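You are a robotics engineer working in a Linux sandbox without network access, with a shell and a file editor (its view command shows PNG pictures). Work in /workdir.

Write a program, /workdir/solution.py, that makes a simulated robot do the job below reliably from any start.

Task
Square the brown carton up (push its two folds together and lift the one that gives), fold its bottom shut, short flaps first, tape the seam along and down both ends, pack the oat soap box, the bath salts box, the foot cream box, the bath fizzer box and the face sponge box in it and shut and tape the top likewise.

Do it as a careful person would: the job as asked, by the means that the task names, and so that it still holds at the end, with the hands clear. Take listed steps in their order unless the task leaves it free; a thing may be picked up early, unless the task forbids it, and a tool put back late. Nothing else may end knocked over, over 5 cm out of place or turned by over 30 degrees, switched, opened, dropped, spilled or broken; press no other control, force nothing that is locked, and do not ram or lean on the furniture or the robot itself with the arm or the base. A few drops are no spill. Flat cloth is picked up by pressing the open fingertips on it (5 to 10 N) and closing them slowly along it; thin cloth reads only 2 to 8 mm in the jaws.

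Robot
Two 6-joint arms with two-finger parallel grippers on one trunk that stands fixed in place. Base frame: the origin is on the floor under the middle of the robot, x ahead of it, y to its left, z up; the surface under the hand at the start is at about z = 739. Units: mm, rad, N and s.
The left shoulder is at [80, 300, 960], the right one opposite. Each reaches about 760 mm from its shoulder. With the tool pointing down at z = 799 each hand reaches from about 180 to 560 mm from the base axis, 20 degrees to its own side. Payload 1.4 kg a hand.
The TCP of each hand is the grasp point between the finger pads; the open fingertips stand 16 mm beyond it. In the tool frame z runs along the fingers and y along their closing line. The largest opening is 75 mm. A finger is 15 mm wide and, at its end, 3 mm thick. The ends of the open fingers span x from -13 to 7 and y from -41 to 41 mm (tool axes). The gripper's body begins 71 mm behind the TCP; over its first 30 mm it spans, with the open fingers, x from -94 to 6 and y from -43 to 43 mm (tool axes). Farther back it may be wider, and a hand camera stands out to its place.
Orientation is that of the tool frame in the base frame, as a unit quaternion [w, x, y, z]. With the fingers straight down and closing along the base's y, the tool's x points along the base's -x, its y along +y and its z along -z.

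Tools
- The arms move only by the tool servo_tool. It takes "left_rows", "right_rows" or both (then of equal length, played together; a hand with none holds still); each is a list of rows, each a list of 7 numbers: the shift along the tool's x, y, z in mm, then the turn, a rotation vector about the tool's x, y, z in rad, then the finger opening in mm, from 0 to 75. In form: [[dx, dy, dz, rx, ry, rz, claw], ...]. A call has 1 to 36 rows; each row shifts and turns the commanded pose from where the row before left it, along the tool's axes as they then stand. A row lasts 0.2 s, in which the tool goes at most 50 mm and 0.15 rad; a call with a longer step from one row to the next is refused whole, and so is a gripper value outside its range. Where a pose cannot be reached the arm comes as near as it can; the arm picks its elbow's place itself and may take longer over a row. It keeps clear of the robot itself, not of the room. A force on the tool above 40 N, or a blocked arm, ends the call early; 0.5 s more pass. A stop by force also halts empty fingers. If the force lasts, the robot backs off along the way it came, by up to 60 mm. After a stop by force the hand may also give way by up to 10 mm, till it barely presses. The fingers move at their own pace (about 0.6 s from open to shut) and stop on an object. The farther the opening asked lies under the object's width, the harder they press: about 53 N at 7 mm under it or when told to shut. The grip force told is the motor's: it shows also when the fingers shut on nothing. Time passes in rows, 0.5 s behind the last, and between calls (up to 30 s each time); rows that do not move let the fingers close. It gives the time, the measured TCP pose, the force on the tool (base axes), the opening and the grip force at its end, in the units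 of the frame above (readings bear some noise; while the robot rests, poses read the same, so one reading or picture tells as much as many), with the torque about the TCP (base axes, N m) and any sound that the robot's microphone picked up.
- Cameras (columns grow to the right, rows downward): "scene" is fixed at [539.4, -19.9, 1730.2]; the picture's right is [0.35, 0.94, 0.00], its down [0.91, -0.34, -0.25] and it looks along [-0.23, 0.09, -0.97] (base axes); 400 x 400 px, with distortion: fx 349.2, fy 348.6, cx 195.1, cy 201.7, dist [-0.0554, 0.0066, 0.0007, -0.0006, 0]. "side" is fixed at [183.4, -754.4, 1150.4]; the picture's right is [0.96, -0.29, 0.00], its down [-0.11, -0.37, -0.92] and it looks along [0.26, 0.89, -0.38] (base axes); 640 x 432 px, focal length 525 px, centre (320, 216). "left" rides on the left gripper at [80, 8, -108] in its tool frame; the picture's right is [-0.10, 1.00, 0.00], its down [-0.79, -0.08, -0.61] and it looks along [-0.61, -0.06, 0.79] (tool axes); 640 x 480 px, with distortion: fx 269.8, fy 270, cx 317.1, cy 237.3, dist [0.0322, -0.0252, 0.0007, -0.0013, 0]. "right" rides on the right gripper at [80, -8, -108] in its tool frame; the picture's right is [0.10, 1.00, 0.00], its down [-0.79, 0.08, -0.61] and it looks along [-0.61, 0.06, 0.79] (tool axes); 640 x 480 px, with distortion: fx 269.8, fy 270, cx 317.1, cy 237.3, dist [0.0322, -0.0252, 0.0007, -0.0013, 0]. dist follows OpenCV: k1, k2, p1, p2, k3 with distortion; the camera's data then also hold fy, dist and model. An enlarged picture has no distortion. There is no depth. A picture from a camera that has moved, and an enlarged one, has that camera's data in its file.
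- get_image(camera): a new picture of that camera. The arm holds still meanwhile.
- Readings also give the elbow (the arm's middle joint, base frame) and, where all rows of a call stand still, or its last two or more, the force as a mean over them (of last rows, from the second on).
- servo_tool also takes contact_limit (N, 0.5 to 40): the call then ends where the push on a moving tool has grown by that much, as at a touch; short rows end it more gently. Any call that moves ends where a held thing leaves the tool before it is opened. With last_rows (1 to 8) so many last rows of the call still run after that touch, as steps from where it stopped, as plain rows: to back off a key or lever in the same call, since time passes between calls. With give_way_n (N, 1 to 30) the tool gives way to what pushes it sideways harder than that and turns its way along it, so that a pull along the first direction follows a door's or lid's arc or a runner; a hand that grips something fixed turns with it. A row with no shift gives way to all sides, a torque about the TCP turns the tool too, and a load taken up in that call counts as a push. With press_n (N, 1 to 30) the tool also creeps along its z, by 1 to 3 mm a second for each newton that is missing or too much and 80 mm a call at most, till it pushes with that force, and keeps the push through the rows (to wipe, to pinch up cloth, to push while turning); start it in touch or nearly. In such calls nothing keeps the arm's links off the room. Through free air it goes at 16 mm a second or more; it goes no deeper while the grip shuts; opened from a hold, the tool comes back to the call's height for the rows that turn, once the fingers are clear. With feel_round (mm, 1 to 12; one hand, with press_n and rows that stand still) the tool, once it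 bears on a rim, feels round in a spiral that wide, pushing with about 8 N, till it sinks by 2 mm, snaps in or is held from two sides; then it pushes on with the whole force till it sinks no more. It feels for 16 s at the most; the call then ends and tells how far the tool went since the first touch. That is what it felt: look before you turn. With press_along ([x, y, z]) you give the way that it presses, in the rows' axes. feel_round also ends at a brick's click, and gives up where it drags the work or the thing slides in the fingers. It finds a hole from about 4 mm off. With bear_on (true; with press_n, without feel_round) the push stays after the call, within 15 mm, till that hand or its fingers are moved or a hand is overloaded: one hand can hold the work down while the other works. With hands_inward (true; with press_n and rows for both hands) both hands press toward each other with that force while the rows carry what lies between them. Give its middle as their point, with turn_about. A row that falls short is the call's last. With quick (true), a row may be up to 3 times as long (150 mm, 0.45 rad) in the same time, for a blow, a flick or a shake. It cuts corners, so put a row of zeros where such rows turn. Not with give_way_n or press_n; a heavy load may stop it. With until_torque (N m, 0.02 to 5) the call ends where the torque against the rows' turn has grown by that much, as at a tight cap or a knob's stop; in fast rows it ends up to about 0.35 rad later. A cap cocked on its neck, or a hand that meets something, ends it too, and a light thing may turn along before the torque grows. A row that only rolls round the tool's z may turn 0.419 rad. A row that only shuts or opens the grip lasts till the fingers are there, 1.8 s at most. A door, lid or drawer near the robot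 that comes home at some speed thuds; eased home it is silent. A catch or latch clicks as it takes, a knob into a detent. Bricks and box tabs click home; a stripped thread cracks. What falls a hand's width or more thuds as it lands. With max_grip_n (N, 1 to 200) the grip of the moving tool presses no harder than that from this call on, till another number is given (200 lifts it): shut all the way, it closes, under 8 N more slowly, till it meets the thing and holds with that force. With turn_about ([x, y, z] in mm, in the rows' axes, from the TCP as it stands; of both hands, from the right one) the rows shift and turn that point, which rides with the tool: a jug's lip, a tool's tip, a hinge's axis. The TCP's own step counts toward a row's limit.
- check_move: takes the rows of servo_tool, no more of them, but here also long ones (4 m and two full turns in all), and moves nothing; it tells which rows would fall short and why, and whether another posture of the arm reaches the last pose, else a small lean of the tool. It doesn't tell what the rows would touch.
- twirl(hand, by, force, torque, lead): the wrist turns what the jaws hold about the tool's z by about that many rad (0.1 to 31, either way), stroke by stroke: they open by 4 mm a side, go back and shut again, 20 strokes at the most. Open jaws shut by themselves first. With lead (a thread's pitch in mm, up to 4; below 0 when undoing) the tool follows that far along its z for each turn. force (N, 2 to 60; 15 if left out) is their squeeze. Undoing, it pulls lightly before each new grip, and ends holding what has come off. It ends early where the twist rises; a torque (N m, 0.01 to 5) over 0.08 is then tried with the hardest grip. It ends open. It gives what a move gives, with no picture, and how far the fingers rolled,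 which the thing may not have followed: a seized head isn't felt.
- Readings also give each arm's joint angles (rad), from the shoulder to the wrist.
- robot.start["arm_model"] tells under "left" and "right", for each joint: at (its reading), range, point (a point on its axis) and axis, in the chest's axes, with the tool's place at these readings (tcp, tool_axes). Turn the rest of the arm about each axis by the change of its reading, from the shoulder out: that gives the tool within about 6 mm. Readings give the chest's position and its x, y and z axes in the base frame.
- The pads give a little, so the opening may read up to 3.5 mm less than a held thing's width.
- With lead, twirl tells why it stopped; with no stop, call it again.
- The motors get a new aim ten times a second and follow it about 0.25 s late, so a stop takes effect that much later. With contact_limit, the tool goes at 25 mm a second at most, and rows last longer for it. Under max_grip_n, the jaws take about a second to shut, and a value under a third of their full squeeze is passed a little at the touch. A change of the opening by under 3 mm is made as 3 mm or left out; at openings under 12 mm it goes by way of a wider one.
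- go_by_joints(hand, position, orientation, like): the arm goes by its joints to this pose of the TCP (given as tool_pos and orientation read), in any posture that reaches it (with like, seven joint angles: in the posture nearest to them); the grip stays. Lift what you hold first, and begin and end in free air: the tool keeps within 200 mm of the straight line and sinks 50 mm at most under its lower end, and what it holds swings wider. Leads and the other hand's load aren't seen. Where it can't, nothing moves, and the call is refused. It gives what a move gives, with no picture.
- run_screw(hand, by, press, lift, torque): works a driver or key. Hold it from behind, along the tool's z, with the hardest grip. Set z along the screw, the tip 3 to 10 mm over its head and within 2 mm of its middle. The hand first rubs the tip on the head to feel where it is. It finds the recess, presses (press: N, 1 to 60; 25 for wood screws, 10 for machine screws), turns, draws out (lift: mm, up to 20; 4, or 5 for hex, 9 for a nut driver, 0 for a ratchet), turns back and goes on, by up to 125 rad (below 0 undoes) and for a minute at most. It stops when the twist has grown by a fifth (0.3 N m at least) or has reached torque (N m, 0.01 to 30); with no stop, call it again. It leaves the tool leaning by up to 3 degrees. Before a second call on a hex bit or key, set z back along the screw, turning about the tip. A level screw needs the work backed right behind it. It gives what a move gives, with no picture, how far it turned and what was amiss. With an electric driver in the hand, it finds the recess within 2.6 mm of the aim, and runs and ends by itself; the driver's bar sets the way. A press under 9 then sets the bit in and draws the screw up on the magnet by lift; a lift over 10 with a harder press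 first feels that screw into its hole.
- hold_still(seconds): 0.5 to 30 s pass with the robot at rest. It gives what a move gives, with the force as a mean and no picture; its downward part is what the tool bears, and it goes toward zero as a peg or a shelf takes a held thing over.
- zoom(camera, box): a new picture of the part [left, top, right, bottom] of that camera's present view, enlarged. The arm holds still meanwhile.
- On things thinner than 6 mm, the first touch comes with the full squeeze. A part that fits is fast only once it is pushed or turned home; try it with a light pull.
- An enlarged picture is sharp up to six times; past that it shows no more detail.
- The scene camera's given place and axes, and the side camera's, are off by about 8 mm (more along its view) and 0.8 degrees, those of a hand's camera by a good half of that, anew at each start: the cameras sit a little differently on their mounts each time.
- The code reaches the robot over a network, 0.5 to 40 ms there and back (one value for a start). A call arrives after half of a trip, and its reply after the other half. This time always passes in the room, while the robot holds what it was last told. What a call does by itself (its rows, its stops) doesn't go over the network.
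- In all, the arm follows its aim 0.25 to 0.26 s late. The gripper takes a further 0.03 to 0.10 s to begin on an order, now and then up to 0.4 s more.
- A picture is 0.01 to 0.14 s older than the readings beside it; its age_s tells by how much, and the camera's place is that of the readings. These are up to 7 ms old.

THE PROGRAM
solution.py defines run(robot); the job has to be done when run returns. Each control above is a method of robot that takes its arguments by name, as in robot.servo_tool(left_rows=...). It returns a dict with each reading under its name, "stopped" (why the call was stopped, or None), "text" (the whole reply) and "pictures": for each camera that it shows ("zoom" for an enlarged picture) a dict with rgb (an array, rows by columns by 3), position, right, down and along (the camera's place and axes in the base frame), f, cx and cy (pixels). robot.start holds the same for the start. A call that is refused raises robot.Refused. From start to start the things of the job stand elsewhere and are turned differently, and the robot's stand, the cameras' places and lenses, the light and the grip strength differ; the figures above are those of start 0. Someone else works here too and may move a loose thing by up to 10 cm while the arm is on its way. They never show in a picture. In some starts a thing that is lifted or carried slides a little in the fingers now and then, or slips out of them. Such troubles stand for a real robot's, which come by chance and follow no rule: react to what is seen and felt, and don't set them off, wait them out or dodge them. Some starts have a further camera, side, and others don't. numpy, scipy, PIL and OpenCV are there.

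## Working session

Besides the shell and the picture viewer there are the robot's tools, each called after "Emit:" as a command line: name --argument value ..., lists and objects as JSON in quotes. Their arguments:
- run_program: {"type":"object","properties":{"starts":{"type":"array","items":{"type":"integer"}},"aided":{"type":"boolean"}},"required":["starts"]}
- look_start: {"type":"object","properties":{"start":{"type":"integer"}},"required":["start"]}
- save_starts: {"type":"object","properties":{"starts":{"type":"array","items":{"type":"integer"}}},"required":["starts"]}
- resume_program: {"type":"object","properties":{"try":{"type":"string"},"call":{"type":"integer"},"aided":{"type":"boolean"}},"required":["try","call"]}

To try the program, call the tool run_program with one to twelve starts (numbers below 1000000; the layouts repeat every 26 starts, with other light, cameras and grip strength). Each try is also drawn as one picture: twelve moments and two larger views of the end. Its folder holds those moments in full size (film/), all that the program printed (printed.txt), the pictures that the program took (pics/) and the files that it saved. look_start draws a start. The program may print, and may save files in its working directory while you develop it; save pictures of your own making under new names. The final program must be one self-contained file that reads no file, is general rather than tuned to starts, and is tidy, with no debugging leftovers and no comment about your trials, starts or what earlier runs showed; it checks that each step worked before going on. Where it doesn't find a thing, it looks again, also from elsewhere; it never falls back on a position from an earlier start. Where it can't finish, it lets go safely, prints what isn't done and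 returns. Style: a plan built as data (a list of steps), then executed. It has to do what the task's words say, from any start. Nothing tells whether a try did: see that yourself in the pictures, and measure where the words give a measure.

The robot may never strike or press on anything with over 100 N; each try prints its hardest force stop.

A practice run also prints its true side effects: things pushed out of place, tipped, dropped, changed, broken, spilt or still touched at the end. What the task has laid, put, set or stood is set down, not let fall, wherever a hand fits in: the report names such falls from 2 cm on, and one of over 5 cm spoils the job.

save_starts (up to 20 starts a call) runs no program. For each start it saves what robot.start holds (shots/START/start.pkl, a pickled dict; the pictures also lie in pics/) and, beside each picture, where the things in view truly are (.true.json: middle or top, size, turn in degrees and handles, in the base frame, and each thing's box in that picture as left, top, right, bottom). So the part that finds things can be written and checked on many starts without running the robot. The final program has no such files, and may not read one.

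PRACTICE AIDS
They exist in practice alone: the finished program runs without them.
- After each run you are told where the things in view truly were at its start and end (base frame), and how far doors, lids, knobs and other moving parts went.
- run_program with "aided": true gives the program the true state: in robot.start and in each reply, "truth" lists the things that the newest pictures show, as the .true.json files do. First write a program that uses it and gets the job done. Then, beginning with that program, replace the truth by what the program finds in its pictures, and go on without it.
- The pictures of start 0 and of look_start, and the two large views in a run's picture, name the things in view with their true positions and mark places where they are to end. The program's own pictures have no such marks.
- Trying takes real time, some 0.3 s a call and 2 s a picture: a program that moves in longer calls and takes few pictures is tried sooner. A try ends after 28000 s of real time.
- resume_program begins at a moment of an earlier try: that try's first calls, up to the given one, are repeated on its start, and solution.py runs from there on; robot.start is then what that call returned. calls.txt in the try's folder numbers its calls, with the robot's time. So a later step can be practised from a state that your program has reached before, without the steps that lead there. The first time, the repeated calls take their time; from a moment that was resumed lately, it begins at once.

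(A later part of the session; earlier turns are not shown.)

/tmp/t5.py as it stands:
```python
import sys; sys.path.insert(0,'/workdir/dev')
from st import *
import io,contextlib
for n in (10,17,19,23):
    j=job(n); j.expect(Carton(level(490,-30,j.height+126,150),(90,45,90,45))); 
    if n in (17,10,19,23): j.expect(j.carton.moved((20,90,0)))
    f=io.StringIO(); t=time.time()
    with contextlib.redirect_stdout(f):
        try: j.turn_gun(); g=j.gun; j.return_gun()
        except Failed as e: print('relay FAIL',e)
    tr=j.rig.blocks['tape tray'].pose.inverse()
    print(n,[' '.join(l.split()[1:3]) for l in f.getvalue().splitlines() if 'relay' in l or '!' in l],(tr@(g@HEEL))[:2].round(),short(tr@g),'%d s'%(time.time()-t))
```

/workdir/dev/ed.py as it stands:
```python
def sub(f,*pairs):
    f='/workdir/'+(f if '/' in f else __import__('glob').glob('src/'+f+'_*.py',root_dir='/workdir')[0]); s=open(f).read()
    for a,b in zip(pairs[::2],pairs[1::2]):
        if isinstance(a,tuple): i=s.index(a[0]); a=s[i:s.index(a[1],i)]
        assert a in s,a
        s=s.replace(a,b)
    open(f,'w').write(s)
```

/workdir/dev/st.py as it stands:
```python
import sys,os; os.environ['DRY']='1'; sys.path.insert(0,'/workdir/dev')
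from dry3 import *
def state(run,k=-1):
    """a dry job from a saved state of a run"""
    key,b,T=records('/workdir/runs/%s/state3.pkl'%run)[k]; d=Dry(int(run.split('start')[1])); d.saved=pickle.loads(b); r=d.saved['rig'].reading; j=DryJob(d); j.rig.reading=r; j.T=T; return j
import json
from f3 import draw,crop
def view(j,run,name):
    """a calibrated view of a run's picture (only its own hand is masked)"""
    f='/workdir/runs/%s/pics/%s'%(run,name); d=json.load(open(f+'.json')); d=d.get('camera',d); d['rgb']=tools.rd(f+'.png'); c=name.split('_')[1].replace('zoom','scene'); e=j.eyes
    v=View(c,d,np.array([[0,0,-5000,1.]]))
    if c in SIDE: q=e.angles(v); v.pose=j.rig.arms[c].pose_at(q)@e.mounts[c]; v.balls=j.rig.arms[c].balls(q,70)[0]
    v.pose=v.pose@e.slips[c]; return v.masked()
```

```bash
cd /workdir && python3 - <<'E'
import sys; sys.path.insert(0,'dev')
from ed import sub
sub('f','''        others = [Block(b.pose, b.half + 60 * UP * (name != "leaflet"))
''','''        others = [Block(b.pose, b.half + {"leaflet": 0, "handle": (20, 20, 60)}.get(name, 60 * UP))
''','''"""How far a block on the table is from the table's edge and from other things."""''','''"""How far a block on the table is from its edge, from other things and from a hand at the gun."""''')
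sub('g','vec(27, 24, 29), self.gun @ part))','vec(27, 24, 29), self.gun @ (part - 25 * EY)))')
E
sed -i 's/for n in (10,17,19,23)/for n in range(26)/' /tmp/t5.py; python3 /tmp/t5.py | sed -E "s/ \(0.1//g; s/'//g" | paste - - ; cat /tmp/dry1.txt | tail -2
```

```text
0 [0.25, 0.25] [28. -0.] 176,-45/0 0 s	1 [0.25, 0.25] [28.  0.] 175,-44/0 0 s
2 [0.23, 0.25] [28.  0.] 176,-44/0 0 s	3 [0.25, 0.25] [28.  0.] 175,-45/0 0 s
4 [0.25, 0.25] [28.  0.] 176,-45/0 0 s	5 [0.24, 0.25] [ 28. -22.] 182,-27/14 0 s
6 [0.25, 0.25] [28.  0.] 176,-45/0 0 s	7 [0.25, 0.25] [28.  0.] 176,-44/0 0 s
8 [0.25, 0.25] [28.  0.] 176,-44/0 0 s	9 [0.25, 0.25] [28. -0.] 176,-45/0 0 s
10 [0.22, 0.25] [  28. -110.] 181,-128/10 1 s	11 [0.24, 0.25] [28.  0.] -7,150/119 0 s
12 [0.25, 0.25] [28.  0.] 176,-45/0 0 s	13 [0.25, 0.25] [ 0. 66.] -131,147/165 0 s
14 [0.25, 0.25] [-28.   0.] -123,121/145 0 s	15 [0.23, 0.25] [-28.   0.] -123,121/145 0 s
16 [0.24, 0.25] [-28.   0.] 119,-45/0 0 s	17 [-0.07, 0.25] [-39. 133.] 21,-9/-50 8 s
18 [0.23, 0.25] [-28.   0.] -143,103/155 0 s	19 [0.06, 0.25] [-34. 140.] 0,-10/-59 8 s
20 [0.21, 0.25] [-28.   0.] -123,121/145 0 s	21 [0.25, 0.25] [-28.   0.] -123,121/145 0 s
22 [0.25, 0.25] [ 0. 44.] -115,147/155 0 s	23 [-0.05, 0.25] [-65. 137.] -16,-10/-55 9 s
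24 [0.25, 0.25] [-28.   0.] -151,92/160 0 s	25 [0.20, 0.25] [-28.   0.] -123,121/145 0 s
##### 18 slides 6 
##### 22 
```

Emit:
run_program --starts '[15,16,17,18,19,22,24,29,32,35,36,38]' --aided true

```text
start 15: the program ran to its end; ended at 1490 s after 753 calls; force stops 0; side effects: none; picture: runs/093_start15/film.png
truly, at the start (base frame, mm): brown carton middle [437.0, -17.0, 740.0], turned -82.0 degrees; oat soap box middle [320.0, 330.0, 761.0], turned -66.0 degrees; brown carton inside top [393.0, -23.0, 816.0], turned -82.0 degrees; bath salts box middle [402.0, 368.0, 764.0], turned -61.0 degrees; foot cream box middle [404.0, 261.0, 761.0], turned -152.0 degrees; bath fizzer box middle [397.0, 169.0, 765.0], turned -158.0 degrees; face sponge box middle [477.0, 210.0, 760.0], turned -149.0 degrees; gift tray middle [397.0, 274.0, 744.0], turned -154.0 degrees; brown carton left bottom flap middle [349.0, 6.0, 746.0], turned to 0.0 degrees (shut 90.0, open 0.0); brown carton front bottom flap middle [349.0, -29.0, 740.0], turned to 0.0 degrees (shut 90.0, open 0.0); brown carton back bottom flap middle [369.0, -177.0, 749.0], turned to 0.0 degrees (shut 90.0, open 0.0); brown carton left wall middle [433.0, 18.0, 746.0], turned to 2.0 degrees (shut 90.0, open 0.0); brown carton right bottom flap middle [378.0, -212.0, 742.0], turned to -0.0 degrees (shut 90.0, open 0.0); brown carton back wall middle [457.0, -166.0, 749.0], turned to 178.0 degrees (shut 90.0, open 0.0); brown carton right wall middle [462.0, -201.0, 742.0], turned to 2.0 degrees (shut 90.0, open 0.0); brown carton left top flap middle [517.0, 29.0, 746.0], turned to 0.0 degrees (shut 90.0, open 0.0)
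truly, at the end (base frame, mm): brown carton middle [536.0, -83.0, 790.0], turned -48.0 degrees; oat soap box middle [441.0, -165.0, 761.0], turned -48.0 degrees; brown carton inside top [479.0, -134.0, 746.0], turned -48.0 degrees; bath salts box middle [515.0, -100.0, 764.0], turned -48.0 degrees; foot cream box middle [475.0, -136.0, 761.0], turned -48.0 degrees; bath fizzer box middle [450.0, -159.0, 797.0], turned -50.0 degrees; face sponge box middle [504.0, -108.0, 798.0], turned 132.0 degrees; brown carton back top flap middle [450.0, -160.0, 841.0], turned to 90.3 degrees (shut 90.0, open 0.0); brown carton back wall middle [422.0, -186.0, 790.0], turned to 90.4 degrees (shut 90.0, open 0.0); gift tray middle [397.0, 274.0, 744.0], turned -154.0 degrees; brown carton left top flap middle [430.0, -79.0, 837.0], turned to 90.0 degrees (shut 90.0, open 0.0); brown carton right top flap middle [528.0, -190.0, 837.0], turned to 90.1 degrees (shut 90.0, open 0.0); brown carton front top flap middle [508.0, -108.0, 841.0], turned to 90.3 degrees (shut 90.0, open 0.0); brown carton left wall middle [404.0, -51.0, 790.0], turned to 89.6 degrees (shut 90.0, open 0.0); brown carton back bottom flap middle [450.0, -160.0, 740.0], turned to 90.0 degrees (shut 90.0, open 0.0); red tape gun middle [465.0, -430.0, 774.0], turned 10.0 degrees
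truly, parts that move: brown carton left bottom flap turns from 90 (shut) to 0 (open) degrees: 0 at the start, 0 to 145.6 on the way, 89.7 at the end; brown carton front bottom flap turns from 90 (shut) to 0 (open) degrees: 0 at the start, -0.8 to 90.3 on the way, 90 at the end; brown carton back bottom flap turns from 90 (shut) to 0 (open) degrees: 0 at the start, -2.8 to 90.3 on the way, 90 at the end; brown carton left wall turns from 90 (shut) to 0 (open) degrees: 2 at the start, 2 to 135 on the way, 89.6 at the end; brown carton right bottom flap turns from 90 (shut) to 0 (open) degrees: -0 at the start, -0 to 144.1 on the way, 89.7 at the end; brown carton back wall turns from 90 (shut) to 0 (open) degrees: 178 at the start, 45 to 178 on the way, 90.4 at the end; brown carton right wall turns from 90 (shut) to 0 (open) degrees: 2 at the start, 2 to 135 on the way, 89.6 at the end; brown carton left top flap turns from 90 (shut) to 0 (open) degrees: 0 at the start, 0 to 143.3 on the way, 90 at the end
last step 18

start 16: the program ran to its end; ended at 1739 s after 922 calls; force stops 1, the hardest at 40 N; side effects: parcel cream broken; picture: runs/093_start16/film.png
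truly, at the start (base frame, mm): oat soap box middle [508.0, 223.0, 766.0], turned 65.0 degrees; brown carton inside top [417.0, 18.0, 821.0], turned -101.0 degrees; bath salts box middle [426.0, 260.0, 769.0], turned 70.0 degrees; foot cream box middle [505.0, 332.0, 766.0], turned -21.0 degrees; bath fizzer box middle [579.0, 387.0, 770.0], turned -27.0 degrees; face sponge box middle [495.0, 421.0, 765.0], turned -18.0 degrees; brown carton back bottom flap middle [344.0, -120.0, 754.0], turned to 0.0 degrees (shut 90.0, open 0.0); brown carton right bottom flap middle [341.0, -155.0, 747.0], turned to -0.0 degrees (shut 90.0, open 0.0); brown carton front bottom flap middle [373.0, 27.0, 744.0], turned to 0.0 degrees (shut 90.0, open 0.0); brown carton left bottom flap middle [384.0, 61.0, 751.0], turned to 0.0 degrees (shut 90.0, open 0.0); brown carton back wall middle [432.0, -137.0, 754.0], turned to 178.0 degrees (shut 90.0, open 0.0); brown carton right wall middle [425.0, -172.0, 747.0], turned to 2.0 degrees (shut 90.0, open 0.0); brown carton left wall middle [467.0, 44.0, 751.0], turned to 2.0 degrees (shut 90.0, open 0.0); brown carton back top flap middle [519.0, -154.0, 754.0], turned to 0.0 degrees (shut 90.0, open 0.0); gift tray middle [500.0, 319.0, 749.0], turned -23.0 degrees; brown carton front top flap middle [548.0, -7.0, 744.0], turned to 0.0 degrees (shut 90.0, open 0.0)
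truly, at the end (base frame, mm): brown carton middle [541.0, 18.0, 795.0], turned -41.0 degrees; oat soap box middle [457.0, -75.0, 766.0], turned 139.0 degrees; brown carton inside top [490.0, -40.0, 750.0], turned -41.0 degrees; bath salts box middle [523.0, -3.0, 769.0], turned -41.0 degrees; foot cream box middle [490.0, -39.0, 766.0], turned -41.0 degrees; bath fizzer box middle [469.0, -62.0, 802.0], turned 140.0 degrees; face sponge box middle [515.0, -10.0, 803.0], turned 140.0 degrees; red tape gun middle [410.0, -374.0, 779.0], turned -5.0 degrees; tape tray middle [423.0, -376.0, 749.0], turned -97.0 degrees; brown carton back wall middle [441.0, -99.0, 795.0], turned to 90.7 degrees (shut 90.0, open 0.0); brown carton back top flap middle [466.0, -70.0, 846.0], turned to 90.3 degrees (shut 90.0, open 0.0); brown carton left wall middle [406.0, 33.0, 795.0], turned to 89.3 degrees (shut 90.0, open 0.0); brown carton left top flap middle [435.0, 8.0, 842.0], turned to 90.0 degrees (shut 90.0, open 0.0); gift tray middle [500.0, 319.0, 749.0], turned -23.0 degrees; brown carton right top flap middle [547.0, -89.0, 842.0], turned to 90.0 degrees (shut 90.0, open 0.0); brown carton back bottom flap middle [466.0, -70.0, 744.0], turned to 90.0 degrees (shut 90.0, open 0.0)
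truly, parts that move: brown carton back bottom flap turns from 90 (shut) to 0 (open) degrees: 0 at the start, -3.4 to 90.3 on the way, 90 at the end; brown carton right bottom flap turns from 90 (shut) to 0 (open) degrees: -0 at the start, -0.4 to 146.3 on the way, 89.7 at the end; brown carton front bottom flap turns from 90 (shut) to 0 (open) degrees: 0 at the start, 0 to 90.3 on the way, 90 at the end; brown carton left bottom flap turns from 90 (shut) to 0 (open) degrees: 0 at the start, 0 to 143.5 on the way, 89.7 at the end; brown carton back wall turns from 90 (shut) to 0 (open) degrees: 178 at the start, 45 to 178 on the way, 90.7 at the end; brown carton right wall turns from 90 (shut) to 0 (open) degrees: 2 at the start, 2 to 135 on the way, 89.3 at the end; brown carton left wall turns from 90 (shut) to 0 (open) degrees: 2 at the start, 2 to 135 on the way, 89.3 at the end; brown carton back top flap turns from 90 (shut) to 0 (open) degrees: 0 at the start, -2.2 to 90.3 on the way, 90.3 at the end
[1] stopped in row 9 (right hand): the force on the tool passed its limit 
[6] the tape does not stick
[13] the face sponge box has slipped from the fingers
last step 18

start 17: the program ran to its end; ended at 1086 s after 311 calls; force stops 0; side effects: parcel front bottom is still touched; picture: runs/093_start17/film.png
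truly, at the start (base frame, mm): brown carton middle [501.0, 172.0, 735.0], turned -55.0 degrees; oat soap box middle [420.0, 455.0, 756.0], turned -150.0 degrees; brown carton inside top [464.0, 147.0, 812.0], turned -55.0 degrees; bath salts box middle [466.0, 377.0, 759.0], turned -145.0 degrees; foot cream box middle [360.0, 365.0, 756.0], turned 124.0 degrees; bath fizzer box middle [267.0, 362.0, 760.0], turned 118.0 degrees; face sponge box middle [316.0, 286.0, 755.0], turned 127.0 degrees; gift tray middle [372.0, 372.0, 740.0], turned 122.0 degrees; brown carton left bottom flap middle [411.0, 153.0, 741.0], turned to 0.0 degrees (shut 90.0, open 0.0); brown carton front bottom flap middle [428.0, 122.0, 735.0], turned to 0.0 degrees (shut 90.0, open 0.0); brown carton back bottom flap middle [513.0, -2.0, 744.0], turned to 0.0 degrees (shut 90.0, open 0.0); brown carton right bottom flap middle [536.0, -28.0, 737.0], turned to -0.0 degrees (shut 90.0, open 0.0); brown carton left wall middle [481.0, 201.0, 741.0], turned to 2.0 degrees (shut 90.0, open 0.0); brown carton back wall middle [586.0, 49.0, 744.0], turned to 178.0 degrees (shut 90.0, open 0.0); brown carton right wall middle [606.0, 20.0, 737.0], turned to 2.0 degrees (shut 90.0, open 0.0); brown carton left top flap middle [551.0, 249.0, 741.0], turned to 0.0 degrees (shut 90.0, open 0.0)
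truly, at the end (base frame, mm): brown carton middle [294.0, 248.0, 800.0], turned -123.0 degrees; oat soap box middle [420.0, 455.0, 756.0], turned -150.0 degrees; brown carton inside top [297.0, 246.0, 889.0], turned -123.0 degrees; bath salts box middle [466.0, 377.0, 759.0], turned -146.0 degrees; foot cream box middle [360.0, 365.0, 756.0], turned 124.0 degrees; bath fizzer box middle [267.0, 362.0, 760.0], turned 118.0 degrees; face sponge box middle [315.0, 288.0, 755.0], turned 126.0 degrees; brown carton back bottom flap middle [290.0, 230.0, 978.0], turned to -2.4 degrees (shut 90.0, open 0.0); brown carton left bottom flap middle [324.0, 351.0, 910.0], turned to 1.1 degrees (shut 90.0, open 0.0); brown carton right bottom flap middle [202.0, 164.0, 909.0], turned to 0.0 degrees (shut 90.0, open 0.0); brown carton back wall middle [353.0, 189.0, 930.0], turned to 96.5 degrees (shut 90.0, open 0.0); brown carton front bottom flap middle [231.0, 288.0, 848.0], turned to 1.2 degrees (shut 90.0, open 0.0); brown carton left wall middle [385.0, 312.0, 865.0], turned to 83.5 degrees (shut 90.0, open 0.0); brown carton right wall middle [263.0, 125.0, 865.0], turned to 83.5 degrees (shut 90.0, open 0.0); brown carton back top flap middle [416.0, 148.0, 882.0], turned to 0.6 degrees (shut 90.0, open 0.0); brown carton right top flap middle [323.0, 85.0, 819.0], turned to -0.0 degrees (shut 90.0, open 0.0)
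truly, parts that move: brown carton left bottom flap turns from 90 (shut) to 0 (open) degrees: 0 at the start, 0 to 1.4 on the way, 1.1 at the end; brown carton front bottom flap turns from 90 (shut) to 0 (open) degrees: 0 at the start, 0 to 1.4 on the way, 1.2 at the end; brown carton back bottom flap turns from 90 (shut) to 0 (open) degrees: 0 at the start, -7.3 to 0.3 on the way, -2.4 at the end; brown carton right bottom flap turns from 90 (shut) to 0 (open) degrees: -0 at the start, -0 to -0 on the way, 0 at the end; brown carton left wall turns from 90 (shut) to 0 (open) degrees: 2 at the start, 2 to 135 on the way, 83.5 at the end; brown carton back wall turns from 90 (shut) to 0 (open) degrees: 178 at the start, 45 to 178 on the way, 96.5 at the end; brown carton right wall turns from 90 (shut) to 0 (open) degrees: 2 at the start, 2 to 135 on the way, 83.5 at the end; brown carton left top flap turns from 90 (shut) to 0 (open) degrees: 0 at the start, 0 to 0.4 on the way, 0.4 at the end
[3] the carton is not to be seen
[3] the carton is not to be seen
[3] the carton is not to be seen
[3] the carton is not to be seen
[3] the carton is not to be seen
[3] STOPPED
last step 3

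start 18: the program ran to its end; ended at 1652 s after 844 calls; force stops 0; side effects: none; picture: runs/093_start18/film.png
truly, at the start (base frame, mm): brown carton middle [442.0, -48.0, 744.0], turned -83.0 degrees; oat soap box middle [494.0, 370.0, 765.0], turned -150.0 degrees; brown carton inside top [398.0, -54.0, 821.0], turned -83.0 degrees; bath salts box middle [540.0, 293.0, 768.0], turned -145.0 degrees; foot cream box middle [434.0, 280.0, 765.0], turned 124.0 degrees; bath fizzer box middle [342.0, 276.0, 769.0], turned 118.0 degrees; face sponge box middle [391.0, 201.0, 764.0], turned 127.0 degrees; brown carton left bottom flap middle [353.0, -24.0, 751.0], turned to 0.0 degrees (shut 90.0, open 0.0); brown carton front bottom flap middle [354.0, -60.0, 744.0], turned to 0.0 degrees (shut 90.0, open 0.0); brown carton left wall middle [437.0, -13.0, 751.0], turned to 2.0 degrees (shut 90.0, open 0.0); brown carton back bottom flap middle [373.0, -208.0, 753.0], turned to 0.0 degrees (shut 90.0, open 0.0); gift tray middle [446.0, 287.0, 749.0], turned 122.0 degrees; brown carton left top flap middle [522.0, -3.0, 751.0], turned to 0.0 degrees (shut 90.0, open 0.0); brown carton back wall middle [461.0, -197.0, 753.0], turned to 178.0 degrees (shut 90.0, open 0.0); brown carton front top flap middle [530.0, -37.0, 744.0], turned to 0.0 degrees (shut 90.0, open 0.0); brown carton right bottom flap middle [381.0, -243.0, 747.0], turned to -0.0 degrees (shut 90.0, open 0.0)
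truly, at the end (base frame, mm): brown carton middle [548.0, -8.0, 795.0], turned -44.0 degrees; oat soap box middle [460.0, -98.0, 765.0], turned -44.0 degrees; brown carton inside top [495.0, -64.0, 750.0], turned -44.0 degrees; bath salts box middle [528.0, -26.0, 768.0], turned -44.0 degrees; foot cream box middle [491.0, -66.0, 765.0], turned -43.0 degrees; bath fizzer box middle [475.0, -84.0, 801.0], turned -44.0 degrees; face sponge box middle [521.0, -37.0, 802.0], turned -134.0 degrees; brown carton back top flap middle [471.0, -94.0, 845.0], turned to 90.3 degrees (shut 90.0, open 0.0); brown carton back wall middle [444.0, -121.0, 795.0], turned to 91.1 degrees (shut 90.0, open 0.0); gift tray middle [446.0, 287.0, 749.0], turned 122.0 degrees; brown carton left top flap middle [443.0, -13.0, 841.0], turned to 90.0 degrees (shut 90.0, open 0.0); brown carton right top flap middle [549.0, -116.0, 841.0], turned to 90.0 degrees (shut 90.0, open 0.0); brown carton left wall middle [415.0, 12.0, 795.0], turned to 88.9 degrees (shut 90.0, open 0.0); red tape gun middle [499.0, -429.0, 778.0], turned 10.0 degrees; tape tray middle [501.0, -429.0, 749.0], turned -83.0 degrees; brown carton back bottom flap middle [471.0, -94.0, 744.0], turned to 90.0 degrees (shut 90.0, open 0.0)
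truly, parts that move: brown carton left bottom flap turns from 90 (shut) to 0 (open) degrees: 0 at the start, 0 to 145.3 on the way, 89.7 at the end; brown carton front bottom flap turns from 90 (shut) to 0 (open) degrees: 0 at the start, -0.4 to 90.3 on the way, 90 at the end; brown carton left wall turns from 90 (shut) to 0 (open) degrees: 2 at the start, 2 to 135 on the way, 88.9 at the end; brown carton back bottom flap turns from 90 (shut) to 0 (open) degrees: 0 at the start, -1.9 to 90.3 on the way, 90 at the end; brown carton left top flap turns from 90 (shut) to 0 (open) degrees: 0 at the start, 0 to 142.8 on the way, 90 at the end; brown carton back wall turns from 90 (shut) to 0 (open) degrees: 178 at the start, 45 to 178 on the way, 91.1 at the end; brown carton front top flap turns from 90 (shut) to 0 (open) degrees: 0 at the start, -1.7 to 90.3 on the way, 90.3 at the end; brown carton right bottom flap turns from 90 (shut) to 0 (open) degrees: -0 at the start, -0.1 to 143.4 on the way, 89.7 at the end
[11] the gap between the boxes is too narrow
[14] the fingers have missed the bath fizzer box
[18] the tape gun has slipped from the fingers
last step 18

start 19: the program ran to its end; ended at 1741 s after 920 calls; force stops 0; side effects: none; picture: runs/093_start19/film.png
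truly, at the start (base frame, mm): brown carton middle [419.0, 148.0, 742.0], turned -47.0 degrees; oat soap box middle [163.0, 467.0, 763.0], turned -53.0 degrees; brown carton inside top [387.0, 118.0, 818.0], turned -47.0 degrees; bath salts box middle [235.0, 521.0, 766.0], turned -48.0 degrees; foot cream box middle [260.0, 417.0, 763.0], turned -139.0 degrees; bath fizzer box middle [274.0, 326.0, 767.0], turned -145.0 degrees; face sponge box middle [343.0, 384.0, 762.0], turned -136.0 degrees; brown carton left bottom flap middle [333.0, 116.0, 748.0], turned to 0.0 degrees (shut 90.0, open 0.0); brown carton front bottom flap middle [354.0, 88.0, 742.0], turned to 0.0 degrees (shut 90.0, open 0.0); gift tray middle [251.0, 428.0, 746.0], turned -141.0 degrees; brown carton back bottom flap middle [457.0, -22.0, 751.0], turned to 0.0 degrees (shut 90.0, open 0.0); brown carton left wall middle [395.0, 174.0, 748.0], turned to 2.0 degrees (shut 90.0, open 0.0); brown carton right bottom flap middle [483.0, -45.0, 744.0], turned to -0.0 degrees (shut 90.0, open 0.0); brown carton back wall middle [522.0, 39.0, 751.0], turned to 178.0 degrees (shut 90.0, open 0.0); brown carton left top flap middle [458.0, 232.0, 748.0], turned to 0.0 degrees (shut 90.0, open 0.0); brown carton front top flap middle [484.0, 209.0, 742.0], turned to 0.0 degrees (shut 90.0, open 0.0)
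truly, at the end (base frame, mm): brown carton middle [582.0, 119.0, 792.0], turned -28.0 degrees; brown carton inside top [546.0, 51.0, 748.0], turned -28.0 degrees; bath salts box middle [572.0, 94.0, 766.0], turned -28.0 degrees; foot cream box middle [548.0, 51.0, 763.0], turned 152.0 degrees; bath fizzer box middle [533.0, 26.0, 799.0], turned -117.0 degrees; face sponge box middle [565.0, 85.0, 800.0], turned 153.0 degrees; gift tray middle [251.0, 428.0, 746.0], turned -141.0 degrees; brown carton left wall middle [447.0, 103.0, 792.0], turned to 89.9 degrees (shut 90.0, open 0.0); brown carton left top flap middle [481.0, 85.0, 839.0], turned to 90.0 degrees (shut 90.0, open 0.0); brown carton front top flap middle [564.0, 85.0, 843.0], turned to 90.3 degrees (shut 90.0, open 0.0); brown carton left bottom flap middle [481.0, 85.0, 745.0], turned to 89.7 degrees (shut 90.0, open 0.0); brown carton back top flap middle [529.0, 17.0, 843.0], turned to 90.3 degrees (shut 90.0, open 0.0)
truly, parts that move: brown carton left bottom flap turns from 90 (shut) to 0 (open) degrees: 0 at the start, -0.4 to 143.2 on the way, 89.7 at the end; brown carton front bottom flap turns from 90 (shut) to 0 (open) degrees: 0 at the start, 0 to 90.3 on the way, 90 at the end; brown carton back bottom flap turns from 90 (shut) to 0 (open) degrees: 0 at the start, -1.7 to 90.3 on the way, 90 at the end; brown carton left wall turns from 90 (shut) to 0 (open) degrees: 2 at the start, 2 to 135 on the way, 89.9 at the end; brown carton right bottom flap turns from 90 (shut) to 0 (open) degrees: -0 at the start, -0 to 143.7 on the way, 89.7 at the end; brown carton back wall turns from 90 (shut) to 0 (open) degrees: 178 at the start, 45 to 178 on the way, 90.1 at the end; brown carton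 left top flap turns from 90 (shut) to 0 (open) degrees: 0 at the start, -2 to 143.1 on the way, 90 at the end; brown carton front top flap turns from 90 (shut) to 0 (open) degrees: 0 at the start, -1.7 to 90.4 on the way, 90.3 at the end
[10] the left hand has met something on its way
[10] the left hand has met something on its way
last step 18

start 22: the program ran to its end; ended at 1585 s after 809 calls; force stops 0; side effects: none; picture: runs/093_start22/film.png
truly, at the start (base frame, mm): oat soap box middle [433.0, 283.0, 761.0], turned -72.0 degrees; brown carton inside top [516.0, -96.0, 816.0], turned -101.0 degrees; bath salts box middle [518.0, 313.0, 764.0], turned -67.0 degrees; foot cream box middle [509.0, 206.0, 761.0], turned -158.0 degrees; bath fizzer box middle [494.0, 115.0, 765.0], turned -164.0 degrees; face sponge box middle [578.0, 148.0, 760.0], turned -155.0 degrees; brown carton front bottom flap middle [472.0, -88.0, 740.0], turned to 0.0 degrees (shut 90.0, open 0.0); brown carton left bottom flap middle [483.0, -54.0, 746.0], turned to 0.0 degrees (shut 90.0, open 0.0); brown carton back bottom flap middle [443.0, -235.0, 749.0], turned to 0.0 degrees (shut 90.0, open 0.0); gift tray middle [505.0, 219.0, 744.0], turned -160.0 degrees; brown carton right bottom flap middle [440.0, -270.0, 742.0], turned to -0.0 degrees (shut 90.0, open 0.0); brown carton left wall middle [566.0, -70.0, 746.0], turned to 2.0 degrees (shut 90.0, open 0.0); brown carton back wall middle [531.0, -252.0, 749.0], turned to 178.0 degrees (shut 90.0, open 0.0); brown carton right wall middle [524.0, -287.0, 742.0], turned to 2.0 degrees (shut 90.0, open 0.0); brown carton left top flap middle [650.0, -87.0, 746.0], turned to 0.0 degrees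 (shut 90.0, open 0.0); brown carton front top flap middle [647.0, -122.0, 740.0], turned to 0.0 degrees (shut 90.0, open 0.0)
truly, at the end (base frame, mm): brown carton middle [552.0, -55.0, 790.0], turned -44.0 degrees; oat soap box middle [464.0, -144.0, 761.0], turned 136.0 degrees; brown carton inside top [498.0, -110.0, 746.0], turned -44.0 degrees; bath salts box middle [533.0, -74.0, 764.0], turned 136.0 degrees; foot cream box middle [497.0, -110.0, 761.0], turned -44.0 degrees; bath fizzer box middle [479.0, -129.0, 797.0], turned -132.0 degrees; face sponge box middle [526.0, -85.0, 798.0], turned -44.0 degrees; brown carton back top flap middle [472.0, -138.0, 841.0], turned to 90.3 degrees (shut 90.0, open 0.0); brown carton back wall middle [445.0, -165.0, 790.0], turned to 90.2 degrees (shut 90.0, open 0.0); brown carton left top flap middle [446.0, -58.0, 837.0], turned to 90.0 degrees (shut 90.0, open 0.0); brown carton right top flap middle [551.0, -161.0, 837.0], turned to 90.0 degrees (shut 90.0, open 0.0); brown carton left wall middle [418.0, -32.0, 790.0], turned to 89.8 degrees (shut 90.0, open 0.0); gift tray middle [505.0, 219.0, 744.0], turned -160.0 degrees; brown carton front top flap middle [525.0, -82.0, 841.0], turned to 90.3 degrees (shut 90.0, open 0.0); brown carton back bottom flap middle [472.0, -138.0, 740.0], turned to 90.0 degrees (shut 90.0, open 0.0); brown carton left bottom flap middle [446.0, -58.0, 743.0], turned to 89.7 degrees (shut 90.0, open 0.0)
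truly, parts that move: brown carton front bottom flap turns from 90 (shut) to 0 (open) degrees: 0 at the start, 0 to 90.3 on the way, 90 at the end; brown carton left bottom flap turns from 90 (shut) to 0 (open) degrees: 0 at the start, -0.9 to 145.4 on the way, 89.7 at the end; brown carton back bottom flap turns from 90 (shut) to 0 (open) degrees: 0 at the start, -2.8 to 90.3 on the way, 90 at the end; brown carton right bottom flap turns from 90 (shut) to 0 (open) degrees: -0 at the start, -0 to 143.3 on the way, 89.7 at the end; brown carton left wall turns from 90 (shut) to 0 (open) degrees: 2 at the start, 2 to 135 on the way, 89.8 at the end; brown carton back wall turns from 90 (shut) to 0 (open) degrees: 178 at the start, 45 to 178 on the way, 90.2 at the end; brown carton right wall turns from 90 (shut) to 0 (open) degrees: 2 at the start, 2 to 135 on the way, 89.8 at the end; brown carton left top flap turns from 90 (shut) to 0 (open) degrees: 0 at the start, -0.6 to 145.5 on the way, 90 at the end
[11] the gap between the boxes is too narrow
last step 18

start 24: the program ran to its end; ended at 1634 s after 825 calls; force stops 0; side effects: none; picture: runs/093_start24/film.png
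truly, at the start (base frame, mm): brown carton middle [451.0, -9.0, 740.0], turned -79.0 degrees; oat soap box middle [495.0, 423.0, 761.0], turned -80.0 degrees; brown carton inside top [407.0, -17.0, 817.0], turned -79.0 degrees; bath salts box middle [584.0, 439.0, 764.0], turned -75.0 degrees; foot cream box middle [559.0, 335.0, 761.0], turned -166.0 degrees; bath fizzer box middle [530.0, 247.0, 765.0], turned -172.0 degrees; face sponge box middle [618.0, 267.0, 760.0], turned -163.0 degrees; brown carton left bottom flap middle [361.0, 10.0, 747.0], turned to 0.0 degrees (shut 90.0, open 0.0); brown carton front bottom flap middle [363.0, -26.0, 740.0], turned to 0.0 degrees (shut 90.0, open 0.0); brown carton back bottom flap middle [391.0, -173.0, 749.0], turned to 0.0 degrees (shut 90.0, open 0.0); brown carton left wall middle [444.0, 26.0, 747.0], turned to 2.0 degrees (shut 90.0, open 0.0); brown carton right bottom flap middle [402.0, -207.0, 743.0], turned to -0.0 degrees (shut 90.0, open 0.0); brown carton back wall middle [478.0, -156.0, 749.0], turned to 178.0 degrees (shut 90.0, open 0.0); brown carton right wall middle [485.0, -191.0, 743.0], turned to 2.0 degrees (shut 90.0, open 0.0); gift tray middle [556.0, 349.0, 745.0], turned -168.0 degrees; brown carton left top flap middle [527.0, 41.0, 747.0], turned to 0.0 degrees (shut 90.0, open 0.0)
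truly, at the end (base frame, mm): brown carton middle [555.0, 35.0, 791.0], turned -37.0 degrees; oat soap box middle [479.0, -65.0, 762.0], turned -37.0 degrees; brown carton inside top [509.0, -26.0, 746.0], turned -37.0 degrees; bath salts box middle [539.0, 13.0, 765.0], turned 143.0 degrees; foot cream box middle [508.0, -27.0, 762.0], turned -37.0 degrees; bath fizzer box middle [490.0, -50.0, 798.0], turned 53.0 degrees; face sponge box middle [530.0, 5.0, 799.0], turned -37.0 degrees; brown carton back wall middle [465.0, -89.0, 791.0], turned to 91.1 degrees (shut 90.0, open 0.0); red tape gun middle [475.0, -383.0, 774.0], turned 0.0 degrees; brown carton back top flap middle [488.0, -59.0, 841.0], turned to 90.3 degrees (shut 90.0, open 0.0); brown carton left wall middle [420.0, 40.0, 791.0], turned to 88.9 degrees (shut 90.0, open 0.0); brown carton left top flap middle [451.0, 18.0, 838.0], turned to 90.0 degrees (shut 90.0, open 0.0); tape tray middle [491.0, -379.0, 745.0], turned -92.0 degrees; brown carton right top flap middle [568.0, -72.0, 838.0], turned to 90.0 degrees (shut 90.0, open 0.0); brown carton back bottom flap middle [488.0, -59.0, 740.0], turned to 90.0 degrees (shut 90.0, open 0.0); gift tray middle [556.0, 349.0, 745.0], turned -168.0 degrees
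truly, parts that move: brown carton left bottom flap turns from 90 (shut) to 0 (open) degrees: 0 at the start, -0.3 to 143.3 on the way, 89.7 at the end; brown carton front bottom flap turns from 90 (shut) to 0 (open) degrees: 0 at the start, -0.4 to 90.3 on the way, 90 at the end; brown carton back bottom flap turns from 90 (shut) to 0 (open) degrees: 0 at the start, -4.6 to 90.3 on the way, 90 at the end; brown carton left wall turns from 90 (shut) to 0 (open) degrees: 2 at the start, 2 to 135 on the way, 88.9 at the end; brown carton right bottom flap turns from 90 (shut) to 0 (open) degrees: -0 at the start, -2.1 to 146.4 on the way, 89.7 at the end; brown carton back wall turns from 90 (shut) to 0 (open) degrees: 178 at the start, 45 to 178 on the way, 91.1 at the end; brown carton right wall turns from 90 (shut) to 0 (open) degrees: 2 at the start, 2 to 135 on the way, 88.9 at the end; brown carton left top flap turns from 90 (shut) to 0 (open) degrees: 0 at the start, 0 to 143.2 on the way, 90 at the end
last step 18

start 29: the program ran to its end; ended at 1704 s after 838 calls; force stops 0; side effects: none; picture: runs/093_start29/film.png
truly, at the start (base frame, mm): brown carton middle [472.0, -103.0, 746.0], turned -79.0 degrees; oat soap box middle [436.0, 275.0, 767.0], turned -94.0 degrees; brown carton inside top [428.0, -111.0, 822.0], turned -79.0 degrees; bath salts box middle [526.0, 271.0, 770.0], turned -89.0 degrees; foot cream box middle [478.0, 175.0, 767.0], turned -180.0 degrees; bath fizzer box middle [429.0, 97.0, 771.0], turned 174.0 degrees; face sponge box middle [519.0, 96.0, 766.0], turned -177.0 degrees; brown carton left bottom flap middle [382.0, -84.0, 752.0], turned to 0.0 degrees (shut 90.0, open 0.0); brown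 carton front bottom flap middle [384.0, -119.0, 746.0], turned to 0.0 degrees (shut 90.0, open 0.0); gift tray middle [478.0, 189.0, 750.0], turned 178.0 degrees; brown carton left wall middle [465.0, -68.0, 752.0], turned to 2.0 degrees (shut 90.0, open 0.0); brown carton back bottom flap middle [412.0, -267.0, 755.0], turned to 0.0 degrees (shut 90.0, open 0.0); brown carton right bottom flap middle [423.0, -300.0, 748.0], turned to -0.0 degrees (shut 90.0, open 0.0); brown carton back wall middle [499.0, -250.0, 755.0], turned to 178.0 degrees (shut 90.0, open 0.0); brown carton left top flap middle [549.0, -53.0, 752.0], turned to 0.0 degrees (shut 90.0, open 0.0); brown carton front top flap middle [559.0, -86.0, 746.0], turned to 0.0 degrees (shut 90.0, open 0.0)
truly, at the end (base frame, mm): brown carton middle [542.0, -57.0, 796.0], turned -46.0 degrees; oat soap box middle [453.0, -146.0, 767.0], turned 134.0 degrees; brown carton inside top [487.0, -111.0, 752.0], turned -46.0 degrees; bath salts box middle [522.0, -77.0, 770.0], turned 134.0 degrees; foot cream box middle [484.0, -111.0, 767.0], turned -45.0 degrees; bath fizzer box middle [465.0, -132.0, 803.0], turned -46.0 degrees; face sponge box middle [511.0, -85.0, 804.0], turned -135.0 degrees; brown carton back top flap middle [460.0, -139.0, 847.0], turned to 90.3 degrees (shut 90.0, open 0.0); brown carton back wall middle [433.0, -166.0, 796.0], turned to 90.8 degrees (shut 90.0, open 0.0); brown carton left top flap middle [436.0, -58.0, 843.0], turned to 90.0 degrees (shut 90.0, open 0.0); gift tray middle [478.0, 190.0, 750.0], turned 178.0 degrees; brown carton right top flap middle [539.0, -164.0, 843.0], turned to 90.0 degrees (shut 90.0, open 0.0); brown carton left wall middle [409.0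, -31.0, 796.0], turned to 89.2 degrees (shut 90.0, open 0.0); brown carton front top flap middle [515.0, -84.0, 847.0], turned to 90.3 degrees (shut 90.0, open 0.0); brown carton back bottom flap middle [460.0, -139.0, 746.0], turned to 90.0 degrees (shut 90.0, open 0.0); red tape gun middle [432.0, -486.0, 780.0], turned -9.0 degrees
truly, parts that move: brown carton left bottom flap turns from 90 (shut) to 0 (open) degrees: 0 at the start, -0.1 to 145 on the way, 89.7 at the end; brown carton front bottom flap turns from 90 (shut) to 0 (open) degrees: 0 at the start, 0 to 90.3 on the way, 90 at the end; brown carton left wall turns from 90 (shut) to 0 (open) degrees: 2 at the start, 2 to 135 on the way, 89.2 at the end; brown carton back bottom flap turns from 90 (shut) to 0 (open) degrees: 0 at the start, -1.9 to 90.3 on the way, 90 at the end; brown carton right bottom flap turns from 90 (shut) to 0 (open) degrees: -0 at the start, -0.1 to 143.8 on the way, 89.7 at the end; brown carton back wall turns from 90 (shut) to 0 (open) degrees: 178 at the start, 45 to 178 on the way, 90.8 at the end; brown carton left top flap turns from 90 (shut) to 0 (open) degrees: 0 at the start, -1.9 to 145.4 on the way, 90 at the end; brown carton front top flap turns from 90 (shut) to 0 (open) degrees: 0 at the start, -1.6 to 90.3 on the way, 90.3 at the end
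[11] the gap between the boxes is too narrow
last step 18

start 32: the program ran to its end; ended at 1869 s after 633 calls; force stops 0; side effects: none; picture: runs/093_start32/film.png
truly, at the start (base frame, mm): brown carton middle [359.0, -161.0, 745.0], turned -129.0 degrees; oat soap box middle [443.0, 56.0, 766.0], turned -26.0 degrees; brown carton inside top [324.0, -132.0, 822.0], turned -129.0 degrees; bath salts box middle [481.0, 138.0, 769.0], turned -21.0 degrees; foot cream box middle [552.0, 58.0, 766.0], turned -112.0 degrees; bath fizzer box middle [607.0, -17.0, 770.0], turned -118.0 degrees; face sponge box middle [641.0, 67.0, 765.0], turned -109.0 degrees; brown carton left bottom flap middle [315.0, -80.0, 752.0], turned to 0.0 degrees (shut 90.0, open 0.0); brown carton front bottom flap middle [290.0, -104.0, 745.0], turned to 0.0 degrees (shut 90.0, open 0.0); brown carton left wall middle [381.0, -133.0, 752.0], turned to 2.0 degrees (shut 90.0, open 0.0); brown carton back bottom flap middle [195.0, -220.0, 754.0], turned to 0.0 degrees (shut 90.0, open 0.0); brown carton back wall middle [264.0, -277.0, 754.0], turned to 178.0 degrees (shut 90.0, open 0.0); brown carton left top flap middle [447.0, -187.0, 752.0], turned to 0.0 degrees (shut 90.0, open 0.0); gift tray middle [539.0, 63.0, 750.0], turned -114.0 degrees; brown carton front top flap middle [427.0, -217.0, 745.0], turned to 0.0 degrees (shut 90.0, open 0.0); brown carton right bottom flap middle [176.0, -250.0, 748.0], turned to -0.0 degrees (shut 90.0, open 0.0)
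truly, at the end (base frame, mm): brown carton middle [446.0, -66.0, 864.0], turned -114.0 degrees; oat soap box middle [475.0, 133.0, 766.0], turned -123.0 degrees; brown carton inside top [358.0, -61.0, 858.0], turned -114.0 degrees; bath salts box middle [405.0, -56.0, 795.0], turned -123.0 degrees; foot cream box middle [562.0, 53.0, 766.0], turned -106.0 degrees; bath fizzer box middle [611.0, -9.0, 770.0], turned -112.0 degrees; face sponge box middle [642.0, 67.0, 765.0], turned -109.0 degrees; brown carton back top flap middle [364.0, 92.0, 880.0], turned to -1.5 degrees (shut 90.0, open 0.0); brown carton back wall middle [317.0, 18.0, 864.0], turned to 88.4 degrees (shut 90.0, open 0.0); brown carton right top flap middle [419.0, 27.0, 990.0], turned to -1.1 degrees (shut 90.0, open 0.0); brown carton right wall middle [373.0, -43.0, 974.0], turned to 91.6 degrees (shut 90.0, open 0.0); brown carton back bottom flap middle [322.0, -45.0, 853.0], turned to 90.1 degrees (shut 90.0, open 0.0); brown carton right bottom flap middle [352.0, -76.0, 928.0], turned to 89.8 degrees (shut 90.0, open 0.0); brown carton front bottom flap middle [387.0, -87.0, 856.0], turned to 90.1 degrees (shut 90.0, open 0.0); brown carton left bottom flap middle [361.0, -50.0, 783.0], turned to 89.8 degrees (shut 90.0, open 0.0); brown carton front top flap middle [494.0, 8.0, 880.0], turned to 0.2 degrees (shut 90.0, open 0.0)
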